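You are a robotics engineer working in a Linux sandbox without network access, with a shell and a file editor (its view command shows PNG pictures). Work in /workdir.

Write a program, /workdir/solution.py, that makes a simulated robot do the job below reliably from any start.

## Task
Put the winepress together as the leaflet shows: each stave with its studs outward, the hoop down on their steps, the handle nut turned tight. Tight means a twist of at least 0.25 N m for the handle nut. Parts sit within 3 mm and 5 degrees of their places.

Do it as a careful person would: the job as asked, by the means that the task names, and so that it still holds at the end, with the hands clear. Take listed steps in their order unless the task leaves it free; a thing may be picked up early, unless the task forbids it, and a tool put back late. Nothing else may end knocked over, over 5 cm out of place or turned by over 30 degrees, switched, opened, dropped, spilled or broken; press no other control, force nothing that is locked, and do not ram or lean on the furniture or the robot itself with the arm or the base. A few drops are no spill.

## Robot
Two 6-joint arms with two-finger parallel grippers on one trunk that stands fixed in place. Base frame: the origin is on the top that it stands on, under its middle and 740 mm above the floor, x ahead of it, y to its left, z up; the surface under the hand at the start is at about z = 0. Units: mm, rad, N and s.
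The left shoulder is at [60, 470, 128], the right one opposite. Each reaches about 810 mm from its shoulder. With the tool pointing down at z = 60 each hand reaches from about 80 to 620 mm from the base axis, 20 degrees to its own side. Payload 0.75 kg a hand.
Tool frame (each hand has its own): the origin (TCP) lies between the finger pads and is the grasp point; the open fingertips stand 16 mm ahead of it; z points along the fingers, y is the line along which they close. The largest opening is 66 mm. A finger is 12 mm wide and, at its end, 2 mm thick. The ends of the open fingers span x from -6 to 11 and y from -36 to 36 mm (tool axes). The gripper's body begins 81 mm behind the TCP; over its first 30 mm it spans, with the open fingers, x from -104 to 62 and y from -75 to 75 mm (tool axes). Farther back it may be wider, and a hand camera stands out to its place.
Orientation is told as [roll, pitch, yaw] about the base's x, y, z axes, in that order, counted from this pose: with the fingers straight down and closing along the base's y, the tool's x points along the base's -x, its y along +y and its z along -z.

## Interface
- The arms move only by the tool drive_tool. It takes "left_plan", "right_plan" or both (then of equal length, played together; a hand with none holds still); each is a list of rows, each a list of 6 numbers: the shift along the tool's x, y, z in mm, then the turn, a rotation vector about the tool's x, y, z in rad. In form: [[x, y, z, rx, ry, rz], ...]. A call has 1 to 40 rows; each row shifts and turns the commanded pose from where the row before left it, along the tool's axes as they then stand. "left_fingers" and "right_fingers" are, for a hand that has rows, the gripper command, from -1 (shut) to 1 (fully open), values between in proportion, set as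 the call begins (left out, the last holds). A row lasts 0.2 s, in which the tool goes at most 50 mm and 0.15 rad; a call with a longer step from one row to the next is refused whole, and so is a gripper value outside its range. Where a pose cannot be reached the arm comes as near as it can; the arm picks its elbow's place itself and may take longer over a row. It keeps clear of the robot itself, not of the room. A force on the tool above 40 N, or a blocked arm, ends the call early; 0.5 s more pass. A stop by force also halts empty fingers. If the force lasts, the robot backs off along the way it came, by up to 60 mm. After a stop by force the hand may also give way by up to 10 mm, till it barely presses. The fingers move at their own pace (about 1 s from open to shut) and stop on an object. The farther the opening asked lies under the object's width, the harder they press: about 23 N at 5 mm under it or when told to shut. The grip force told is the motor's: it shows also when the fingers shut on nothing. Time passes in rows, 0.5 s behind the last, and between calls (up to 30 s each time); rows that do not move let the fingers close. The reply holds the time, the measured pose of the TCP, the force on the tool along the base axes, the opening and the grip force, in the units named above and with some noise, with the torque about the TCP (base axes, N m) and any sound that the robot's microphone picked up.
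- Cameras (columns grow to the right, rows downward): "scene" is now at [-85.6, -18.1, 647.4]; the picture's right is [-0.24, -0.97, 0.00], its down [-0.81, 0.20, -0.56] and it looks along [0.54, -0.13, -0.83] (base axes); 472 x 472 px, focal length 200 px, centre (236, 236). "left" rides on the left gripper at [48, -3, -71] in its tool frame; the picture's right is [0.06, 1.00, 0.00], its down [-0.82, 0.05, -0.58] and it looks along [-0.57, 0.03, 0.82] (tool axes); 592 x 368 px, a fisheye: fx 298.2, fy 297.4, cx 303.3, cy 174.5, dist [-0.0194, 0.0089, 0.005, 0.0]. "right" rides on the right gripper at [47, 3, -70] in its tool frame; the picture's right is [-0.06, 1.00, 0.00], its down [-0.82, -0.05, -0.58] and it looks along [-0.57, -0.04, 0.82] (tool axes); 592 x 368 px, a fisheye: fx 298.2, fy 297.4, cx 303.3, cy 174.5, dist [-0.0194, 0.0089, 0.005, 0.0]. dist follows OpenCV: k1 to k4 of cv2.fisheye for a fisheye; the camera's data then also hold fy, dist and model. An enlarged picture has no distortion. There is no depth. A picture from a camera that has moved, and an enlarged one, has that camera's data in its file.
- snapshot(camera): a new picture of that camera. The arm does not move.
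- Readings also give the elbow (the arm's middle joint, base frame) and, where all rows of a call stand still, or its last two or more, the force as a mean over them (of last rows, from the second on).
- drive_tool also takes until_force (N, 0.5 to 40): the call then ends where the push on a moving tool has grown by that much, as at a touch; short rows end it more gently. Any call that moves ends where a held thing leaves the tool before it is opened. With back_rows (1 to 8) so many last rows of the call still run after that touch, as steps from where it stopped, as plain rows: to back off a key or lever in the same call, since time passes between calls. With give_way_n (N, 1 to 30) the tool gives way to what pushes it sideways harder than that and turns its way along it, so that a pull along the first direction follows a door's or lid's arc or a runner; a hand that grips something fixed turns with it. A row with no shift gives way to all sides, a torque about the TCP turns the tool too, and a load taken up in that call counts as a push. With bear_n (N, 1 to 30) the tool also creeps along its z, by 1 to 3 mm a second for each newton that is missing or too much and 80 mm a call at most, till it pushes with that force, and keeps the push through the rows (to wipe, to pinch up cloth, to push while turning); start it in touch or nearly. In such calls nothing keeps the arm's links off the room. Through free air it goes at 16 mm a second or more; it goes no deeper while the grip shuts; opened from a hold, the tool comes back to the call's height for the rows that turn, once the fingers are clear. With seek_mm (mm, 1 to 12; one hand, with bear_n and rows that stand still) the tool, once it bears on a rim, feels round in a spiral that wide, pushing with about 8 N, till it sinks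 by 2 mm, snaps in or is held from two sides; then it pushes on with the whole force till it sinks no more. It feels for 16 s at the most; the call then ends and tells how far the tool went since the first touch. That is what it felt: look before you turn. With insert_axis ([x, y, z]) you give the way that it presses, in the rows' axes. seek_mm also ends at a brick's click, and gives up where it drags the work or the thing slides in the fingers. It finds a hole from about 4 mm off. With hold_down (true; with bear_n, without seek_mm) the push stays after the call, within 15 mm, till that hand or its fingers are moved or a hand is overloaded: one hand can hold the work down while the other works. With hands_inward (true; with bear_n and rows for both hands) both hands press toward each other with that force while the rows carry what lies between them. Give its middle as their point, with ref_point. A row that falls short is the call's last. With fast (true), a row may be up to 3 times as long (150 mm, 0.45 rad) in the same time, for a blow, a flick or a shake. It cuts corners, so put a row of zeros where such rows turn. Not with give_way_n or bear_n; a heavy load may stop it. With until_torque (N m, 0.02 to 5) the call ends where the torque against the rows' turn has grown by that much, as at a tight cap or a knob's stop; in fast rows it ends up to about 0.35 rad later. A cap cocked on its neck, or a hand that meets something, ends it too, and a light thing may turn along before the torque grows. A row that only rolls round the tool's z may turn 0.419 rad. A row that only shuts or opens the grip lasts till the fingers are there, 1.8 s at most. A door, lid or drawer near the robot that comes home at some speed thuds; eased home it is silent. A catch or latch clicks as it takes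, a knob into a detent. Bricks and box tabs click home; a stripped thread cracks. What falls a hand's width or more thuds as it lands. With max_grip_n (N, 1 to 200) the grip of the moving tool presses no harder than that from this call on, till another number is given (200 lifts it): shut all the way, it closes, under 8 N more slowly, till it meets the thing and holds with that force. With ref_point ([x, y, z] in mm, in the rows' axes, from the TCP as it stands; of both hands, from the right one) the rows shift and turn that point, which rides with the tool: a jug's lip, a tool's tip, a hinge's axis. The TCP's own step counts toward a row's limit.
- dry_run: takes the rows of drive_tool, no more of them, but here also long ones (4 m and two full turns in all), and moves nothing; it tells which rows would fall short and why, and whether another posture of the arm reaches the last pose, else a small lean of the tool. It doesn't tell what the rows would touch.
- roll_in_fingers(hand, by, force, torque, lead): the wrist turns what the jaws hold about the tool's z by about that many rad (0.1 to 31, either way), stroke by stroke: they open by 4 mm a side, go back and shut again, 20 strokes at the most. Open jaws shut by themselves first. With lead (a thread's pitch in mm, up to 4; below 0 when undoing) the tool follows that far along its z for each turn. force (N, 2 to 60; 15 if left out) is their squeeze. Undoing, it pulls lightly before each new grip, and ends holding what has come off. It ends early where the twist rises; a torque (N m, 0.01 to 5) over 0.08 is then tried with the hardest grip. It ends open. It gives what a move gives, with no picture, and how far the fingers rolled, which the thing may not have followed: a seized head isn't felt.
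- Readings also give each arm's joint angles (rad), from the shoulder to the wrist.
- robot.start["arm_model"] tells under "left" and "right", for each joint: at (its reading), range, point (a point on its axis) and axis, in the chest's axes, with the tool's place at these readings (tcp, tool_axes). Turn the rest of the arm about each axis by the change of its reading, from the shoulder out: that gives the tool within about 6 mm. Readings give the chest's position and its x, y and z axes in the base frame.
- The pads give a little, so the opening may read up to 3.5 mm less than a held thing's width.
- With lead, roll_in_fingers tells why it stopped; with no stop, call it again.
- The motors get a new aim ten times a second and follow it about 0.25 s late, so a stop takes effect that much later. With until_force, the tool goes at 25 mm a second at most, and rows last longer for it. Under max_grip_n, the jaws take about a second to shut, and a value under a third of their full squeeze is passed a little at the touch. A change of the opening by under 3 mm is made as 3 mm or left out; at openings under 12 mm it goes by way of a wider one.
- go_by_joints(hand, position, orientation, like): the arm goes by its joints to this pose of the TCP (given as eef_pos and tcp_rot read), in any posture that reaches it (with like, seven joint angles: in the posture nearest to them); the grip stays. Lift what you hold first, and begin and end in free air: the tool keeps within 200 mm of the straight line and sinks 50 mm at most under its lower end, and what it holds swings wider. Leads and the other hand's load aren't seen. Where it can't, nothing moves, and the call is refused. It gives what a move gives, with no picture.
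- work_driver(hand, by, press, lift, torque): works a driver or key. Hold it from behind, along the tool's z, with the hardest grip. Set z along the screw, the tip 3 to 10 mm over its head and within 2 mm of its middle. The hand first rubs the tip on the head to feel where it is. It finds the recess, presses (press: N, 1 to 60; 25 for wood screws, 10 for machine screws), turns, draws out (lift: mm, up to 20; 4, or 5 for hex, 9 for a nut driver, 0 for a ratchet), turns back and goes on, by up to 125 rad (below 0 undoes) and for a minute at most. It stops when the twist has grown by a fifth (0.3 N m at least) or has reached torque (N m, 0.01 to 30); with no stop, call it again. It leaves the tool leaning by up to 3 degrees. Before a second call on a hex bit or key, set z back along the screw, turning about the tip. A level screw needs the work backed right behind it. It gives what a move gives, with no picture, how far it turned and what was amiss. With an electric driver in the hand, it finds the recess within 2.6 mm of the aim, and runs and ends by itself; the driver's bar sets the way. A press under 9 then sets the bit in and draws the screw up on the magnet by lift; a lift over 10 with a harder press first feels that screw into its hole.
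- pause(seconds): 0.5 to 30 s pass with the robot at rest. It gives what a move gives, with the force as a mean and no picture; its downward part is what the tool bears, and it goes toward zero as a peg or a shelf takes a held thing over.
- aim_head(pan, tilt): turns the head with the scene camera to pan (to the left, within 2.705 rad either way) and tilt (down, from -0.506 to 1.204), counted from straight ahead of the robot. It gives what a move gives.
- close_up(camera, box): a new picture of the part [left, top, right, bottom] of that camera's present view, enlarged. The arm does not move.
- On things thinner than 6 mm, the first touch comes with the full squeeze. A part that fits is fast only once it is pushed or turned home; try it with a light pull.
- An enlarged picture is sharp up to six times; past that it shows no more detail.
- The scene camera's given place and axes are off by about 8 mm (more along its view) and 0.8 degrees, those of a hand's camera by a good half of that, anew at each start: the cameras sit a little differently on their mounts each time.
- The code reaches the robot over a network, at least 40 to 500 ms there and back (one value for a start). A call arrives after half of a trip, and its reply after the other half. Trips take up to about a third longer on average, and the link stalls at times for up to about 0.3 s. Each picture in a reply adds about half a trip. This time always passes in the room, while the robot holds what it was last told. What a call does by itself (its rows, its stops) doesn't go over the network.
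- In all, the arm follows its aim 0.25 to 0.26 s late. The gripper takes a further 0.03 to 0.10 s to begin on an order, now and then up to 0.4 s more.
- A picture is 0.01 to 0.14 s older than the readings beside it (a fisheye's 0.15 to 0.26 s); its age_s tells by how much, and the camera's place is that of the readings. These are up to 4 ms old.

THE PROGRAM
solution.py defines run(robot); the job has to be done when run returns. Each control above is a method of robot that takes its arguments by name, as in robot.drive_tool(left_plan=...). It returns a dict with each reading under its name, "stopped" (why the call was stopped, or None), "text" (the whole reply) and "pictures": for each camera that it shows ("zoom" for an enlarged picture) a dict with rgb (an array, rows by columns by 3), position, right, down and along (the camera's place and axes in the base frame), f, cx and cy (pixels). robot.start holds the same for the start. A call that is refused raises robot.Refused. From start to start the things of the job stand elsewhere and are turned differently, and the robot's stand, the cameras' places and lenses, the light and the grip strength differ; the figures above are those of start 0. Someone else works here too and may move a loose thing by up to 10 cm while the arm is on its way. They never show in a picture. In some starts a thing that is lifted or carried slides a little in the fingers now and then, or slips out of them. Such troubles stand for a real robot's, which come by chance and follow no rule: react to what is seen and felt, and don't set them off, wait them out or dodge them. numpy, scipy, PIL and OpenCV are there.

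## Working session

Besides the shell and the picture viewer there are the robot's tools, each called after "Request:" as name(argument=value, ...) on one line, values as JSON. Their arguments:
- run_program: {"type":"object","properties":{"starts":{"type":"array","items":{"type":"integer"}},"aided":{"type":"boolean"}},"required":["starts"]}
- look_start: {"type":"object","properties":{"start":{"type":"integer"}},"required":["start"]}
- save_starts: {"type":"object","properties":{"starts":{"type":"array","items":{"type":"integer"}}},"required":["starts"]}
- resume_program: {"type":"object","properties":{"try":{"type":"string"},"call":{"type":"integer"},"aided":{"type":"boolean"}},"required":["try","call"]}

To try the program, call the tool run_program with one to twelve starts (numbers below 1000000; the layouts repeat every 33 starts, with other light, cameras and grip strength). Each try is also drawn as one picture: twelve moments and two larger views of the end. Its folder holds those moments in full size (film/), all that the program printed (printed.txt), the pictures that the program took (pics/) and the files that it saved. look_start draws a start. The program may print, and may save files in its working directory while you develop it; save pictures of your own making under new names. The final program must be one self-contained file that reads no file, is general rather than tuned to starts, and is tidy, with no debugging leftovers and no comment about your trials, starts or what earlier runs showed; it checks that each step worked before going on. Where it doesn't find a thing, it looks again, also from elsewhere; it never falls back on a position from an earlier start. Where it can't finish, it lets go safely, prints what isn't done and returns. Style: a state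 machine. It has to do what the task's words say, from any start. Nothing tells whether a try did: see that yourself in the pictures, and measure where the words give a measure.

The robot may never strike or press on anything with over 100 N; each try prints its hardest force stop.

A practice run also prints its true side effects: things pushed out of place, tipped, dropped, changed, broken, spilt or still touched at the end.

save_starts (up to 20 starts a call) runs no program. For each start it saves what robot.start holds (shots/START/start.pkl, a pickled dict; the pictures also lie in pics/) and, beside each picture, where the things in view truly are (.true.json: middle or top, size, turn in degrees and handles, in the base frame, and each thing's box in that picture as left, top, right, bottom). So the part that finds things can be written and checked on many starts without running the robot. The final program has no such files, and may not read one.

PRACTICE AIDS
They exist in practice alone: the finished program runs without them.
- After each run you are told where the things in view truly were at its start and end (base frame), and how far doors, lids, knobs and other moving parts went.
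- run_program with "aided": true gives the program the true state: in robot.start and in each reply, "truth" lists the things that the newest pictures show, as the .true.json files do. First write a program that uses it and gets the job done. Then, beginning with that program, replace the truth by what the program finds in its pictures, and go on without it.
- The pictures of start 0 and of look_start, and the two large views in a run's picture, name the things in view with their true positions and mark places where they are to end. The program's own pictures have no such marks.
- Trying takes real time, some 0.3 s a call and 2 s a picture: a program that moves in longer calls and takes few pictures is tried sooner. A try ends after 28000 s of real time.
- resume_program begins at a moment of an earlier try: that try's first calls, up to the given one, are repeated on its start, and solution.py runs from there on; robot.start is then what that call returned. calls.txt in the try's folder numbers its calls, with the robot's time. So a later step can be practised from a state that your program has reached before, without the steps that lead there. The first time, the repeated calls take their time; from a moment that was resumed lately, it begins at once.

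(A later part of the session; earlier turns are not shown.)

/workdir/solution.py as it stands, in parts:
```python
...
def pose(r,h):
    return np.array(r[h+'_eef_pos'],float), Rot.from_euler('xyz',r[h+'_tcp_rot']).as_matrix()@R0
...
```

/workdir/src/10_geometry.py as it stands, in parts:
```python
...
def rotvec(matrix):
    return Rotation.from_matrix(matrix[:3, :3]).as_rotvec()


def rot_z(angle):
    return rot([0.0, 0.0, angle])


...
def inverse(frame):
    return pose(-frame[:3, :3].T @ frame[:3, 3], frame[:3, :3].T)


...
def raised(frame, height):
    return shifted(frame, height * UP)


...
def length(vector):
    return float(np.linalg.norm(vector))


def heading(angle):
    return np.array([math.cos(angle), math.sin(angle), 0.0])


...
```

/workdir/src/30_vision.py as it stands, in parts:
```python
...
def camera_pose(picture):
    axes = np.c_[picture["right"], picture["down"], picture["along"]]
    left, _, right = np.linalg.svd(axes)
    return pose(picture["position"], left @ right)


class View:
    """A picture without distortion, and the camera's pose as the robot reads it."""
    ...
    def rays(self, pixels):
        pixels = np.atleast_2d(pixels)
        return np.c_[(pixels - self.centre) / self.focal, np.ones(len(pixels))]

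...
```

View /workdir/tmp/m.png

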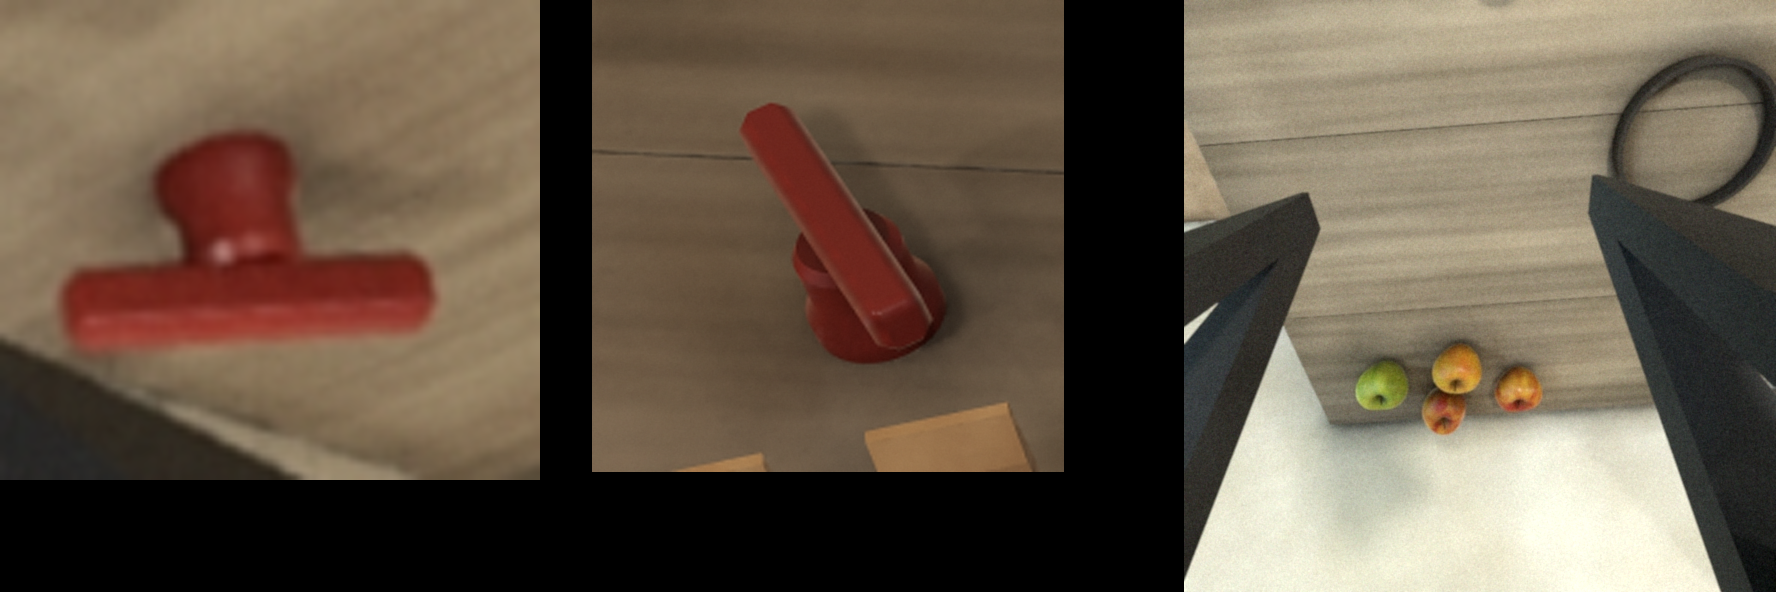

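```bash
cd /workdir
cat > src/40_kinematics.py <<'E'
# ---------------------------------------------------------------- kinematics

JOINTS = [0, 1, 3, 4, 5, 6]


def about_y(angle):
    cos, sin = math.cos(angle), math.sin(angle)
    return np.array([[cos, 0, sin], [0, 1, 0], [-sin, 0, cos]])


def about_z(angle):
    cos, sin = math.cos(angle), math.sin(angle)
    return np.array([[cos, -sin, 0], [sin, cos, 0], [0, 0, 1]])


class Chain:
    """An arm of waist, shoulder, elbow and a three-joint wrist, with its sizes from the robot's own model."""

    def __init__(self, model, chest):
        points = np.array(model["point"]) + chest
        self.shoulder = points[1]
        upper = points[3] - points[1]
        self.upper, self.fore = length(upper), length(points[5] - points[3])
        self.hand = length(np.array(model["tcp"]) + chest - points[5])
        self.sense = np.sign(model["axis"][0][2])
        outward = heading(self.sense * model["at"][0])
        self.crook = math.atan2(upper @ outward, upper[2]) - model["at"][1]
        self.limits = np.array(model["range"])[JOINTS]

    def links(self, q):
        """The elbow, the wrist, the tool's pose and the six joint axes."""
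        waist = about_z(self.sense * q[0])
        elbow = self.shoulder + self.upper * (waist @ about_y(q[1] + self.crook))[:, 2]
        fore = waist @ about_y(q[1] + q[2]) @ about_z(self.sense * q[3])
        wrist = elbow + self.fore * fore[:, 2]
        tool = fore @ about_y(q[4]) @ about_z(self.sense * q[5])
        axes = [self.sense * UP, waist[:, 1], waist[:, 1], self.sense * fore[:, 2], fore[:, 1], self.sense * tool[:, 2]]
        return elbow, wrist, pose(wrist + self.hand * tool[:, 2], tool), np.array(axes)

    def forward(self, q):
        return self.links(q)[2]

    def jacobian(self, q):
        elbow, wrist, tool, axes = self.links(q)
        pivots = np.array([self.shoulder, self.shoulder, elbow, wrist, wrist, wrist])
        return np.r_[np.cross(axes, tool[:3, 3] - pivots).T, axes.T]

    def solve(self, tool):
        """The joint angles for a pose, elbow up, or None where it is too far or too near."""
        way = tool[:3, 3] - self.hand * tool[:3, 2] - self.shoulder
        far = length(way)
        if not 100 < far < self.upper + self.fore - 0.5:
            return None
        bearing, slope = math.atan2(way[1], way[0]), math.atan2(math.hypot(way[0], way[1]), way[2])
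        upper = slope - math.acos((far ** 2 + self.upper ** 2 - self.fore ** 2) / (2 * far * self.upper))
        fore = slope + math.acos((far ** 2 + self.fore ** 2 - self.upper ** 2) / (2 * far * self.fore))
        wrist = (about_z(bearing) @ about_y(fore)).T @ tool[:3, :3]
        return np.array([self.sense * bearing, upper - self.crook, fore - upper + self.crook,
                         self.sense * math.atan2(wrist[1, 2], wrist[0, 2]), math.acos(np.clip(wrist[2, 2], -1, 1)),
                         self.sense * math.atan2(wrist[2, 1], -wrist[2, 0])])
E
cat > dev/plib2.py <<'E'
import pickle, time
def tool_at(p,yaw=0,lean=0): return pose(p,rot_z(np.radians(yaw))@about_y(-np.radians(lean))@TOOL_DOWN)
def read_pose(r,h): return pose(r[h+'_eef_pos'],Rotation.from_euler('xyz',r[h+'_tcp_rot']).as_matrix()@TOOL_DOWN)
def fproject(pic,X):
    d=np.atleast_2d(X)-pic['position']
    x,y,z=d@pic['right'],d@pic['down'],d@pic['along']
    if pic.get('model')=='fisheye':
        r=np.hypot(x,y); t=np.arctan2(r,z); k=pic['dist']
        td=t*(1+k[0]*t**2+k[1]*t**4+k[2]*t**6+k[3]*t**8); s=td/np.maximum(r,1e-9)
        return np.c_[pic['cx']+pic['f']*x*s,pic['cy']+pic['fy']*y*s]
    return np.c_[pic['cx']+pic['f']*x/z,pic['cy']+pic['f']*y/z]
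class P:
    def __init__(s,robot):
        s.robot=robot; s.r=robot.start; s.cmd={}; s.ch={}; s.log=[]; s.mount={}
        for h in ('left','right'):
            s.cmd[h]=raised(read_pose(s.r,h),5); s.ch[h]=Chain(s.r['arm_model'][h],np.array(s.r['chest position']))
            s.mount[h]=inverse(read_pose(s.r,h))@camera_pose(s.r['pictures'][h])
    def path(s,h,Ts,fingers=None,**kw):
        rows=[]
        for T in Ts:
            d=inverse(s.cmd[h])@T; rows.append([float(x) for x in np.r_[d[:3,3],rotvec(d)]]); s.cmd[h]=T
        for i in range(0,len(rows),40):
            a={h+'_plan':rows[i:i+40]}
            if fingers is not None: a[h+'_fingers']=fingers
            s.r=s.robot.drive_tool(**a,**kw)
            if s.r['stopped']: print('STOP',s.r['stopped']); s.cmd[h]=read_pose(s.r,h)
        s.log.append(dict(kind='move',h=h,cmd=s.cmd[h],read={a:b for a,b in s.r.items() if a not in('pictures','text','truth')}))
    def go(s,h,T,**kw):
        c=s.ch[h]; a,b=c.solve(s.cmd[h]),c.solve(T)
        if b is None or (b<c.limits[:,0]+.1).any() or (b>c.limits[:,1]-.05).any(): return False
        n=1
        while True:
            Ts=[s.cmd[h]]+[c.forward(a+(b-a)*(k+1)/n) for k in range(n)]
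            D=[inverse(u)@v for u,v in zip(Ts,Ts[1:])]
            if all(length(d[:3,3])<48 and length(rotvec(d))<.145 for d in D): break
            n+=1
        s.path(h,Ts[1:],**kw); return True
    def zoom(s,c,X,rad,tag=''):
        p=dict(s.robot.start['pictures'][c])
        if c!='scene':
            C=read_pose(s.r,c)@s.mount[c]; p.update(position=C[:3,3],right=C[:3,0],down=C[:3,1],along=C[:3,2])
        u=fproject(p,X)[0]; hh=p['f']*rad/length(np.array(X)-p['position']); H,W=p['rgb'].shape[:2]
        box=[max(0,u[0]-hh),max(0,u[1]-hh),min(W,u[0]+hh),min(H,max(u[1]+hh,30))]
        try: r=s.robot.close_up(camera=c,box=[float(x) for x in box])
        except s.robot.Refused as e: print(e); return
        s.log.append(dict(kind='pic',tag=tag,h=c,pic=r['pictures']['zoom'],cmd=s.cmd.get(c),read={a:b for a,b in s.r.items() if a not in('pictures','text','truth')},truth=r.get('truth')))
        return r['pictures']['zoom']
    def done(s): pickle.dump((s.robot.start,s.log),open('log.pkl','wb'))
E
cat > dev/p5.py <<'E'
def run(robot):
    t0=time.time()
    a=P(robot); rng=np.random.default_rng(0)
    t=[t for t in robot.start['truth'] if t['name']=='press pan'][0]
    c=np.r_[t['centre'][:2],0]-8*heading(np.radians(t['yaw']-90))
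    park={'left':tool_at([250,450,330]),'right':tool_at([250,-450,330])}
    for h in park: a.go(h,park[h])
    a.zoom('scene',c+[0,0,100],130,'pan')
    for h in ('left','right'):
        ch=a.ch[h]; d=c-ch.shoulder; b=np.degrees(np.arctan2(d[1],d[0]))
        a.go(h,tool_at(c-100*heading(np.radians(b))+[0,0,300],b,20))
        for dy,lean,back,z in [(0,0,40,250),(60,0,40,250),(120,0,40,250),(160,0,40,250),(90,20,40,250),(0,30,80,240),(-60,25,70,240),(-120,0,40,250),(-60,0,40,250),(0,10,100,300),(0,15,70,200),(0,35,150,150),(0,15,70,200)]:
            if a.go(h,tool_at(c-back*heading(np.radians(b+dy))+[0,0,z],b+dy,lean)): a.zoom(h,c+[0,0,90],110,'big')
        q0=ch.solve(a.cmd[h])
        if h=='left':
          for j in range(6):
            for dq in (0.05,0.03,0.015,0,-0.05,-0.02,0.0):
                q=q0.copy(); q[j]+=dq*(1 if j<3 else 1.5); a.go(h,ch.forward(q)); a.zoom(h,c+[0,0,90],110,f'j{j}')
        for k in range(25):
            a.go(h,ch.forward(q0+rng.normal(size=6)*0.025))
        a.go(h,tool_at(c-100*heading(np.radians(b))+[0,0,300],b,20))
        if h=='left':
            for k,(yy,ll) in enumerate(((0,60),(90,0))):
                a.go(h,tool_at([200,150,300],yy-90 if k==0 else 0,ll if k==0 else 45),fingers=1); a.zoom('scene',read_pose(a.r,h)[:3,3]-50*a.cmd[h][:3,2],110,'hand')
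        a.go(h,park[h])
    p=robot.snapshot(camera='scene')['pictures']['scene']; im=p['rgb'].astype(float); v=View(p)
    m=(im[...,0]>1.9*im[...,1])&(im[...,0]>50)
    n,lab,st,ce=cv2.connectedComponentsWithStats(m.astype(np.uint8))
    for k in range(1,n):
        d=v.camera[:3,:3]@v.rays(ce[k])[0]; X=v.camera[:3,3]+d*(30-v.camera[2,3])/d[2]
        if 20<st[k,4]<300 and length((X-c)[:2])>150 and X[0]>20 and X[0]<600 and X[1]>0:
            print('nut',X); a.zoom('scene',X,60,'nut'); ch=a.ch['left']; d=X-ch.shoulder; b=np.degrees(np.arctan2(d[1],d[0]))
            for dy,lean,back,z in [(0,0,0,130),(-40,25,60,130),(40,25,60,130)]:
                a.go('left',tool_at(X-back*heading(np.radians(b+dy))+[0,0,200],b+dy,lean))
                if a.go('left',tool_at(X-back*heading(np.radians(b+dy))+[0,0,z-30],b+dy,lean)): a.zoom('left',X,65,'nut')
            break
    a.done(); print(time.time()-t0,t0)
E
cat src/00* src/10* src/20* src/30* src/40* dev/plib2.py dev/p5.py > solution.py
```

```text
(no output)
```

Request:
run_program(starts=[2,20], aided=true)

```text
start 2: the program ran to its end; ended at 169 s after 202 calls; force stops 0; side effects: none; picture: runs/009_start2/film.png
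truly, at the start (base frame, mm): press pan middle [200.0, -37.0, 100.0], turned -92.0 degrees; stave middle [343.0, 376.0, 62.0], turned -83.0 degrees; stave middle [349.0, 328.0, 62.0], turned -83.0 degrees; stave middle [356.0, 281.0, 62.0], turned -83.0 degrees; stave middle [362.0, 233.0, 62.0], turned -83.0 degrees; stave middle [368.0, 186.0, 62.0], turned -83.0 degrees; stave middle [294.0, 370.0, 62.0], turned -83.0 degrees; stave middle [300.0, 322.0, 62.0], turned -83.0 degrees; stave middle [306.0, 274.0, 62.0], turned -83.0 degrees; stave middle [312.0, 227.0, 62.0], turned -83.0 degrees; stave middle [318.0, 179.0, 62.0], turned -83.0 degrees; hoop middle [411.0, -299.0, 9.0], turned -93.0 degrees; drain disc middle [240.0, -234.0, 11.0], turned -93.0 degrees; pressing plate middle [241.0, -384.0, 15.0], turned 100.0 degrees; spacer block middle [292.0, -521.0, 15.0], turned 115.0 degrees; spacer block middle [654.0, -268.0, 15.0], turned 89.0 degrees
truly, at the end (base frame, mm): press pan middle [200.0, -37.0, 100.0], turned -92.0 degrees; stave middle [343.0, 376.0, 62.0], turned -83.0 degrees; stave middle [349.0, 328.0, 62.0], turned -83.0 degrees; stave middle [356.0, 281.0, 62.0], turned -83.0 degrees; stave middle [362.0, 233.0, 62.0], turned -83.0 degrees; stave middle [368.0, 186.0, 62.0], turned -83.0 degrees; stave middle [294.0, 370.0, 62.0], turned -83.0 degrees; stave middle [300.0, 322.0, 62.0], turned -83.0 degrees; stave middle [306.0, 274.0, 62.0], turned -83.0 degrees; stave middle [312.0, 227.0, 62.0], turned -83.0 degrees; stave middle [318.0, 179.0, 62.0], turned -83.0 degrees; hoop middle [411.0, -299.0, 9.0], turned -93.0 degrees; drain disc middle [240.0, -234.0, 11.0], turned -93.0 degrees; pressing plate middle [241.0,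 -384.0, 15.0], turned 100.0 degrees; spacer block middle [292.0, -521.0, 15.0], turned 115.0 degrees; spacer block middle [654.0, -268.0, 15.0], turned 89.0 degrees
nut [192.91414953 214.5555872   30.        ]
263.95780873298645 1798465378.8600385

start 20: the program ran to its end; ended at 226 s after 196 calls; force stops 0; side effects: none; picture: runs/009_start20/film.png
truly, at the start (base frame, mm): press pan middle [238.0, 30.0, 100.0], turned -91.0 degrees; stave middle [337.0, 379.0, 62.0], turned -94.0 degrees; stave middle [334.0, 331.0, 62.0], turned -94.0 degrees; stave middle [331.0, 283.0, 62.0], turned -94.0 degrees; stave middle [328.0, 235.0, 62.0], turned -94.0 degrees; stave middle [325.0, 187.0, 62.0], turned -94.0 degrees; stave middle [287.0, 382.0, 62.0], turned -94.0 degrees; stave middle [284.0, 334.0, 62.0], turned -94.0 degrees; stave middle [281.0, 286.0, 62.0], turned -94.0 degrees; stave middle [278.0, 238.0, 62.0], turned -94.0 degrees; stave middle [275.0, 190.0, 62.0], turned -94.0 degrees; hoop middle [366.0, -198.0, 9.0], turned -78.0 degrees; drain disc middle [186.0, -156.0, 11.0], turned -169.0 degrees; pressing plate middle [140.0, -317.0, 15.0], turned 149.0 degrees; spacer block middle [541.0, -332.0, 15.0], turned 17.0 degrees; spacer block middle [373.0, -388.0, 15.0], turned -16.0 degrees
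truly, at the end (base frame, mm): press pan middle [238.0, 30.0, 100.0], turned -91.0 degrees; stave middle [337.0, 379.0, 62.0], turned -94.0 degrees; stave middle [334.0, 331.0, 62.0], turned -94.0 degrees; stave middle [331.0, 283.0, 62.0], turned -94.0 degrees; stave middle [328.0, 235.0, 62.0], turned -94.0 degrees; stave middle [325.0, 187.0, 62.0], turned -94.0 degrees; stave middle [287.0, 382.0, 62.0], turned -94.0 degrees; stave middle [284.0, 334.0, 62.0], turned -94.0 degrees; stave middle [281.0, 286.0, 62.0], turned -94.0 degrees; stave middle [278.0, 238.0, 62.0], turned -94.0 degrees; stave middle [275.0, 190.0, 62.0], turned -94.0 degrees; hoop middle [366.0, -198.0, 9.0], turned -78.0 degrees; drain disc middle [186.0, -156.0, 11.0], turned -169.0 degrees; pressing plate middle [140.0, -317.0, 15.0], turned 149.0 degrees; spacer block middle [541.0, -332.0, 15.0], turned 17.0 degrees; spacer block middle [373.0, -388.0, 15.0], turned -16.0 degrees
nut [ 95.52422171 283.84408738  30.        ]
320.8481357097626 1798465378.8803666
```

```bash
cd /workdir && ls && ls dev src runs && wc -l src/* dev/*
```

```text
dev
pics
runs
shots
solution.py
src
start0
tmp
dev:
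c1.py
c2.py
c2b.py
calib.py
core.py
mont.py
p1.py
p2.py
p3.py
p4.py
p5.py
plib.py
plib2.py
shapes_g.py

runs:
002_start1
004_start8
005_start8
006_start8
007_start12
008_start8
009_start2
009_start20

src:
00_head.py
10_geometry.py
20_shapes.py
30_vision.py
40_kinematics.py
    7 src/00_head.py
   71 src/10_geometry.py
  161 src/20_shapes.py
  153 src/30_vision.py
   60 src/40_kinematics.py
   21 dev/c1.py
   45 dev/c2.py
   40 dev/c2b.py
   33 dev/calib.py
   26 dev/core.py
   15 dev/mont.py
   22 dev/p1.py
   44 dev/p2.py
   27 dev/p3.py
   36 dev/p4.py
   37 dev/p5.py
   51 dev/plib.py
   48 dev/plib2.py
   44 dev/shapes_g.py
  941 total
```

```bash
cd /workdir && cat src/00_head.py src/10_geometry.py src/20_shapes.py
```

```text
import math

import cv2
import numpy as np
from scipy.spatial import ConvexHull
from scipy.spatial.transform import Rotation

# ---------------------------------------------------------------- poses

UP = np.array([0.0, 0.0, 1.0])
TOOL_DOWN = np.diag([-1.0, 1.0, -1.0])


def rot(vector):
    return cv2.Rodrigues(np.asarray(vector, float).reshape(3, 1))[0]


def rotvec(matrix):
    return Rotation.from_matrix(matrix[:3, :3]).as_rotvec()


def rot_z(angle):
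    return rot([0.0, 0.0, angle])


def pose(position=(0.0, 0.0, 0.0), matrix=None):
    result = np.eye(4)
    result[:3, 3] = position
    if matrix is not None:
        result[:3, :3] = matrix
    return result


def inverse(frame):
    return pose(-frame[:3, :3].T @ frame[:3, 3], frame[:3, :3].T)


def apply(frame, points):
    return np.asarray(points, float) @ frame[:3, :3].T + frame[:3, 3]


def shifted(frame, shift):
    return pose(frame[:3, 3] + shift, frame[:3, :3])


def raised(frame, height):
    return shifted(frame, height * UP)


def yaw_of(frame):
    return math.atan2(frame[1, 0], frame[0, 0])


def tilt_of(frame):
    return math.acos(np.clip(frame[2, 2], -1.0, 1.0))


def wrap(angle, period=2 * math.pi):
    return (angle + period / 2) % period - period / 2


def unit(vector):
    vector = np.asarray(vector, float)
    return vector / np.maximum(np.linalg.norm(vector, axis=-1, keepdims=True), 1e-9)


def length(vector):
    return float(np.linalg.norm(vector))


def heading(angle):
    return np.array([math.cos(angle), math.sin(angle), 0.0])


def turn_between(first, second):
    """The shortest rotation that takes one direction into another."""
    axis = np.cross(first, second)
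    return rot(unit(axis) * math.atan2(length(axis), float(np.dot(first, second))))
# ---------------------------------------------------------------- shapes


class Convex:
    """A convex solid, given by its faces' outward normals and their distances from the origin."""

    def __init__(self, normals, distances):
        self.normals, self.distances = np.array(normals, float), np.array(distances, float)

    @classmethod
    def around(cls, corners):
        faces = np.unique(ConvexHull(corners).equations.round(5), axis=0)
        return cls(faces[:, :3], -faces[:, 3])

    @classmethod
    def box(cls, frame, low, high):
        normals = np.r_[frame[:3, :3].T, -frame[:3, :3].T]
        return cls(normals, np.r_[high, np.negative(low)] + normals @ frame[:3, 3])

    def span(self, starts, rays, grow):
        room = self.distances + grow - starts @ self.normals.T
        rate = rays @ self.normals.T
        rate = np.where(np.abs(rate) < 1e-9, 1e-9, rate)
        reach = room / rate
        return np.where(rate < 0, reach, -np.inf).max(1), np.where(rate > 0, reach, np.inf).min(1)

    def distance(self, points):
        return (points @ self.normals.T - self.distances).max(1)


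class Cylinder:
    """An upright cylinder."""

    def __init__(self, radius, low, high, centre=(0.0, 0.0)):
        self.radius, self.low, self.high, self.centre = radius, low, high, np.array(centre, float)

    def span(self, starts, rays, grow):
        flat, way = starts[:, :2] - self.centre, rays[:, :2]
        square = (way ** 2).sum(1) + 1e-9
        nearest = -(flat * way).sum(1) / square
        inside = nearest ** 2 - ((flat ** 2).sum(1) - (self.radius + grow) ** 2) / square
        half = np.where(inside > 0, np.sqrt(np.abs(inside)), -1e9)
        rise = np.where(np.abs(rays[:, 2]) < 1e-9, 1e-9, rays[:, 2])
        first, second = (self.low - grow - starts[:, 2]) / rise, (self.high + grow - starts[:, 2]) / rise
        return (np.maximum(nearest - half, np.minimum(first, second)),
                np.minimum(nearest + half, np.maximum(first, second)))

    def distance(self, points):
        aside = np.linalg.norm(points[:, :2] - self.centre, axis=1) - self.radius
        above = np.maximum(self.low - points[:, 2], points[:, 2] - self.high)
        return np.hypot(np.maximum(aside, 0), np.maximum(above, 0)) + np.minimum(np.maximum(aside, above), 0)


class Shape:
    """A rigid thing: the edges that a camera can see of it, and the solids that it fills.

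    An edge sample is a point, its tangent, and for each of the two faces that meet there the face's
    normal and the direction into it. "Lit" edges border an upward face that outshines its surroundings.
    """

    def __init__(self):
        self.samples, self.barrels, self.solids = [], [], []
        self.table = None

    def edge(self, points, tangents, first, second, colour, lit=False):
        points = np.asarray(points, float)
        tangents, first, second = (unit(np.broadcast_to(v, points.shape)) for v in (tangents, first, second))
        into_first, into_second = np.cross(tangents, first), np.cross(tangents, second)
        into_first *= -np.sign((into_first * second).sum(1, keepdims=True))
        into_second *= -np.sign((into_second * first).sum(1, keepdims=True))
        marks = np.tile([colour, lit], (len(points), 1))
        self.samples.append(np.c_[points, tangents, first, second, into_first, into_second, marks])

    def line(self, start, end, first, second, colour, count, lit=False):
        start, end = np.asarray(start, float), np.asarray(end, float)
        steps = (np.arange(count)[:, None] + 1.0) / (count + 1.0)
        self.edge(start + steps * (end - start), end - start, first, second, colour, lit)

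    def circle(self, radius, height, facing, outward, colour, count, lit=False, gap=0.0, centre=(0.0, 0.0)):
        angles = gap + (np.arange(count) + 0.5) / count * (2 * math.pi - 2 * gap)
        radial = np.c_[np.cos(angles), np.sin(angles), np.zeros(count)]
        points = radius * radial + [centre[0], centre[1], height]
        self.edge(points, np.cross(UP, radial), facing * UP, outward * radial, colour, lit)

    def barrel(self, radius, low, high, colour, count):
        self.barrels.append((radius, low + (np.arange(count) + 1.0) / (count + 1.0) * (high - low), colour))

    def tube(self, bore, radius, low, high, colour, count, foot=True):
        self.circle(radius, high, 1, 1, colour, count)
        if foot:
            self.circle(radius, low, -1, 1, colour, count)
        if high - low > 6:
            self.barrel(radius, low, high, colour, int((high - low) / 3))
        self.solids.append((Cylinder(radius, low, high), Cylinder(bore, -1e4, 1e4) if bore else None))

    def prism(self, profile, half, colour, step, frame=np.eye(4)):
        """The edges of a counter-clockwise (x, z) profile drawn out along y; hollow corners are left out."""
        corners = np.array([[x, 0.0, z] for x, z in profile])
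        sides = np.roll(corners, -1, 0) - corners
        normals = unit(np.cross([0.0, 1.0, 0.0], sides))
        across, turn = np.array([0.0, half, 0.0]), frame[:3, :3]
        for k, corner in enumerate(corners):
            count = int(round(length(sides[k]) / step))
            for end in (across, -across) if count else ():
                self.line(apply(frame, corner + end), apply(frame, corner + sides[k] + end),
                          turn @ normals[k], turn @ end, colour, count)
            if sides[k] @ normals[k - 1] < 0:
                self.line(apply(frame, corner - across), apply(frame, corner + across),
                          turn @ normals[k - 1], turn @ normals[k], colour, int(round(2 * half / step)))

    def edges_from(self, eye):
        """All edge samples as seen from a point: place, tangent, own side, colour, kind, and which face the eye."""
        if self.table is None:
            self.table = np.concatenate(self.samples) if self.samples else np.zeros((0, 20))
        points, tangents, first, second, into_first, into_second = np.split(self.table[:, :18], 6, axis=1)
        colours, lit = self.table[:, 18].astype(int), self.table[:, 19] > 0
        sight = unit(eye - points)
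        facing_first, facing_second = (first * sight).sum(1), (second * sight).sum(1)
        crease = (facing_first > 0) & (facing_second > 0)
        take_first = np.where(crease, first[:, 2] >= second[:, 2], facing_first > 0)
        own = np.where(take_first[:, None], into_first, into_second)
        kinds = np.where(crease, CREASE, OUTLINE)
        kinds[lit & take_first | crease & (np.abs(first[:, 2] - second[:, 2]) > 0.6)] = BRIGHT
        shown = np.maximum(facing_first, facing_second) > 0.03
        shown &= ~crease | (np.minimum(facing_first, facing_second) > 0.06)
        columns = [[points], [tangents], [own], [colours], [kinds], [shown]]
        for radius, heights, colour in self.barrels:
            far = max(math.hypot(eye[0], eye[1]), radius * 1.0001)
            for side in (-1, 1):
                radial = heading(math.atan2(eye[1], eye[0]) + side * math.acos(radius / far))
                count = len(heights)
                values = (radius * radial + heights[:, None] * UP, np.tile(UP, (count, 1)), np.tile(-radial, (count, 1)),
                          np.full(count, colour), np.full(count, OUTLINE), np.full(count, far > radius * 1.15))
                for column, value in zip(columns, values):
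                    column.append(value)
        return [np.concatenate(column) for column in columns]

    def hides(self, points, eye, grow):
        rays = eye - points
        nearest = 0.5 / np.linalg.norm(rays, axis=1)
        hidden = np.zeros(len(points), bool)
        for solid, hollow in self.solids:
            enter, leave = solid.span(points, rays, grow)
            enter, leave = np.maximum(enter, nearest), np.minimum(leave, 1.0)
            hit = enter < leave
            if hollow is not None and hit.any():
                hollow_enter, hollow_leave = hollow.span(points, rays, -grow)
                hit &= (enter < hollow_enter) | (leave > hollow_leave)
            hidden |= hit
        return hidden

    def distance(self, points):
        nearest = np.full(len(points), np.inf)
        for solid, hollow in self.solids:
            away = solid.distance(points)
            nearest = np.minimum(nearest, away if hollow is None else np.maximum(away, -hollow.distance(points)))
        return nearest


OUTLINE, CREASE, BRIGHT = range(3)
ANY, RED, WOOD, BROWN, GOLD, STEEL, BLACK = range(7)
```

```bash
cd /workdir && cat src/30_vision.py src/40_kinematics.py
```

```text
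# ---------------------------------------------------------------- pictures


def camera_pose(picture):
    axes = np.c_[picture["right"], picture["down"], picture["along"]]
    left, _, right = np.linalg.svd(axes)
    return pose(picture["position"], left @ right)


class View:
    """A picture without distortion, and the camera's pose as the robot reads it."""

    def __init__(self, picture):
        self.rgb = np.asarray(picture["rgb"], np.float32)
        self.focal, self.centre = picture["f"], np.array([picture["cx"], picture["cy"]]) - 0.5
        self.camera = camera_pose(picture)
        self.blurred = {}

    def project(self, points):
        points = np.atleast_2d(points)
        return self.centre + self.focal * points[:, :2] / np.maximum(points[:, 2:], 1.0)

    def rays(self, pixels):
        pixels = np.atleast_2d(pixels)
        return np.c_[(pixels - self.centre) / self.focal, np.ones(len(pixels))]

    def contains(self, pixels, margin):
        height, width = self.rgb.shape[:2]
        return (pixels >= margin).all(1) & (pixels[:, 0] < width - margin) & (pixels[:, 1] < height - margin)

    def sample(self, pixels, blur=1.0):
        if blur not in self.blurred:
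            self.blurred[blur] = cv2.GaussianBlur(self.rgb, (0, 0), blur)
        pixels = pixels.astype(np.float32)
        return cv2.remap(self.blurred[blur], pixels[..., 0], pixels[..., 1], cv2.INTER_LINEAR,
                         borderMode=cv2.BORDER_REPLICATE)


def likeness(colour, rgb):
    """How well pixels go with one of the parts' colours, from 0 to 1."""
    return np.ones(rgb.shape[:-1])


class Sight:
    """One shape in one view. placing(x) gives its pose in the camera's frame for the unknowns x."""

    def __init__(self, view, shape, placing, measured=True, weight=1.0):
        self.view, self.shape, self.placing, self.measured, self.weight = view, shape, placing, measured, weight
        self.points = np.zeros((0, 3))
        self.support, self.matched = 0.0, 0

    def search(self, x, others, reach):
        """Looks across each visible edge, up to reach mm to either side, for edges in the picture."""
        view, frame = self.view, self.placing(x)
        eye = inverse(frame)[:3, 3]
        points, tangents, own, colours, kinds, shown = self.shape.edges_from(eye)
        seen = apply(frame, points)
        pixels = view.project(seen)
        along = view.project(apply(frame, points + 0.1 * tangents)) - pixels
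        scale = view.focal / np.maximum(seen[:, 2], 1.0)
        shown = shown & (seen[:, 2] > 10) & view.contains(pixels, 5) & (np.linalg.norm(along, axis=1) > 0.015 * scale)
        index = np.flatnonzero(shown)
        index = index[~self.shape.hides(points[index], eye, -0.15)]
        for other in others:
            if other is not self and other.view is view and len(index):
                back = inverse(other.placing(x))
                grow = -0.3 if other.measured else 1.0
                index = index[~other.shape.hides(apply(back, seen[index]), back[:3, 3], grow)]
        self.index, self.points = index, points[index]
        if not len(index):
            return
        pixels, along, colours, kinds = pixels[index], unit(along[index]), colours[index], kinds[index]
        self.normals = along[:, ::-1] * [-1, 1]
        inward = view.project(apply(frame, points[index] + 0.1 * own[index])) - pixels
        self.normals *= np.where((inward * self.normals).sum(1) < 0, -1, 1)[:, None]
        self.pixels, self.scale = pixels, float(np.median(scale[index]))
        half = max(reach * self.scale, 4.0)
        step = 0.5 if half < 14 else 1.0 if half < 36 else 2.0
        offsets = np.arange(-int(half / step) - 7, int(half / step) + 8) * step
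        lines = pixels[:, None] + offsets[None, :, None] * self.normals[:, None]
        blur = max(0.8, step)
        profile = sum(view.sample(lines + k * blur * along[:, None], blur) for k in (-3, -1.5, 0, 1.5, 3)) / 5
        lag = 2 if step < 1 else 1
        change = profile[:, 2 * lag:] - profile[:, :-2 * lag]
        level = profile[:, lag:-lag].mean(2) + 25
        grey = change.mean(2)
        tint = np.linalg.norm(change - grey[..., None], axis=2)
        grey = np.where((kinds == BRIGHT)[:, None], np.maximum(grey, 0), np.abs(grey))
        strength = np.where((kinds == BRIGHT)[:, None] & (grey == 0), 0, np.hypot(grey, tint))
        before, middle, after = strength[:, :-2], strength[:, 1:-1], strength[:, 2:]
        peak = (middle > before) & (middle >= after)
        bend = np.minimum(before + after - 2 * middle, -1e-6)
        self.found = offsets[lag + 1:-lag - 1] + step * np.clip(0.5 * (before - after) / bend, -0.5, 0.5)
        contrast = np.maximum(middle - 1.0, 0) / level[:, 1:-1]
        inner = np.minimum(np.arange(lag + 1, len(offsets) - lag - 1) + 2 * lag + 1, len(offsets) - 1)
        fitting = np.ones(contrast.shape)
        for colour in np.unique(colours):
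            fitting[colours == colour] = likeness(colour, profile[colours == colour][:, inner])
        self.worth = np.where(peak, contrast ** 2 / (contrast ** 2 + 0.05 ** 2) * fitting, 0)

    def offsets(self, x):
        moved = self.view.project(apply(self.placing(x), self.points)) - self.pixels
        return (moved * self.normals).sum(1)

    def pull(self, offsets, width):
        """Where the picture's edges draw each sample, and how surely."""
        nearness = self.worth * np.exp(-0.5 * ((self.found - offsets[:, None]) / width) ** 2)
        total = nearness.sum(1)
        return (nearness * self.found).sum(1) / (total + 1e-9) - offsets, total / (total + 0.25)


class Fit:
    """Finds the unknowns x that lay the shapes on the pictures' edges. Each starts at 0, give or take its spread."""

    def __init__(self, sights, spread, reach, start=None):
        spread = np.asarray(spread, float)
        x = np.zeros(len(spread)) if start is None else np.array(start, float)
        measured = [sight for sight in sights if sight.measured]
        information = np.diag(spread ** -2.0)
        reaches = [reach] + [r for r in (8.0, 3.0) if r < 0.6 * reach] + [1.2]
        for reach in reaches:
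            for sight in measured:
                sight.search(x, sights, reach)
            active = [sight for sight in measured if len(sight.points)]
            slopes = [self.slope(sight, x, spread) for sight in active]
            for part in (0.55, 0.55, 0.45, 0.38, 0.3, 0.25, 0.2, 0.2):
                information, drift = np.diag(spread ** -2.0), -x / spread ** 2
                for sight, slope in zip(active, slopes):
                    width = max(part * reach * sight.scale, 0.9)
                    error, trust = sight.pull(sight.offsets(x), width)
                    trust = trust * sight.weight / (2.5 * width) ** 2
                    information += slope.T @ (trust[:, None] * slope)
                    drift += slope.T @ (trust * error)
                x = x + np.linalg.solve(information, drift)
        for sight in measured:
            sight.support, sight.matched = 0.0, 0
            if len(sight.points):
                near = np.abs(sight.found - sight.offsets(x)[:, None]) < max(1.2, 0.3 * sight.scale)
                sight.hits = (sight.worth * near).max(1)
                sight.support, sight.matched = float(sight.hits.mean()), float(sight.hits.sum())
        self.x, self.covariance = x, np.linalg.inv(information)

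    @staticmethod
    def slope(sight, x, spread):
        here, steps = sight.offsets(x), np.minimum(spread, 1.0) * 1e-3
        return np.array([(sight.offsets(x + step * axis) - here) / step for step, axis in zip(steps, np.eye(len(x)))]).T


def nudged(frame, x, pivot=None):
    """A pose shifted by x[:3] and turned by x[3:6] about a point, all in the axes of the pose's parent."""
    pivot = frame[:3, 3] if pivot is None else pivot
    turn = rot(x[3:6])
    return pose(pivot + x[:3] + turn @ (frame[:3, 3] - pivot), turn @ frame[:3, :3])
# ---------------------------------------------------------------- kinematics

JOINTS = [0, 1, 3, 4, 5, 6]


def about_y(angle):
    cos, sin = math.cos(angle), math.sin(angle)
    return np.array([[cos, 0, sin], [0, 1, 0], [-sin, 0, cos]])


def about_z(angle):
    cos, sin = math.cos(angle), math.sin(angle)
    return np.array([[cos, -sin, 0], [sin, cos, 0], [0, 0, 1]])


class Chain:
    """An arm of waist, shoulder, elbow and a three-joint wrist, with its sizes from the robot's own model."""

    def __init__(self, model, chest):
        points = np.array(model["point"]) + chest
        self.shoulder = points[1]
        upper = points[3] - points[1]
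        self.upper, self.fore = length(upper), length(points[5] - points[3])
        self.hand = length(np.array(model["tcp"]) + chest - points[5])
        self.sense = np.sign(model["axis"][0][2])
        outward = heading(self.sense * model["at"][0])
        self.crook = math.atan2(upper @ outward, upper[2]) - model["at"][1]
        self.limits = np.array(model["range"])[JOINTS]

    def links(self, q):
        """The elbow, the wrist, the tool's pose and the six joint axes."""
        waist = about_z(self.sense * q[0])
        elbow = self.shoulder + self.upper * (waist @ about_y(q[1] + self.crook))[:, 2]
        fore = waist @ about_y(q[1] + q[2]) @ about_z(self.sense * q[3])
        wrist = elbow + self.fore * fore[:, 2]
        tool = fore @ about_y(q[4]) @ about_z(self.sense * q[5])
        axes = [self.sense * UP, waist[:, 1], waist[:, 1], self.sense * fore[:, 2], fore[:, 1], self.sense * tool[:, 2]]
        return elbow, wrist, pose(wrist + self.hand * tool[:, 2], tool), np.array(axes)

    def forward(self, q):
        return self.links(q)[2]

    def jacobian(self, q):
        elbow, wrist, tool, axes = self.links(q)
        pivots = np.array([self.shoulder, self.shoulder, elbow, wrist, wrist, wrist])
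        return np.r_[np.cross(axes, tool[:3, 3] - pivots).T, axes.T]

    def solve(self, tool):
        """The joint angles for a pose, elbow up, or None where it is too far or too near."""
        way = tool[:3, 3] - self.hand * tool[:3, 2] - self.shoulder
        far = length(way)
        if not 100 < far < self.upper + self.fore - 0.5:
            return None
        bearing, slope = math.atan2(way[1], way[0]), math.atan2(math.hypot(way[0], way[1]), way[2])
        upper = slope - math.acos((far ** 2 + self.upper ** 2 - self.fore ** 2) / (2 * far * self.upper))
        fore = slope + math.acos((far ** 2 + self.fore ** 2 - self.upper ** 2) / (2 * far * self.fore))
        wrist = (about_z(bearing) @ about_y(fore)).T @ tool[:3, :3]
        return np.array([self.sense * bearing, upper - self.crook, fore - upper + self.crook,
                         self.sense * math.atan2(wrist[1, 2], wrist[0, 2]), math.acos(np.clip(wrist[2, 2], -1, 1)),
                         self.sense * math.atan2(wrist[2, 1], -wrist[2, 0])])
```

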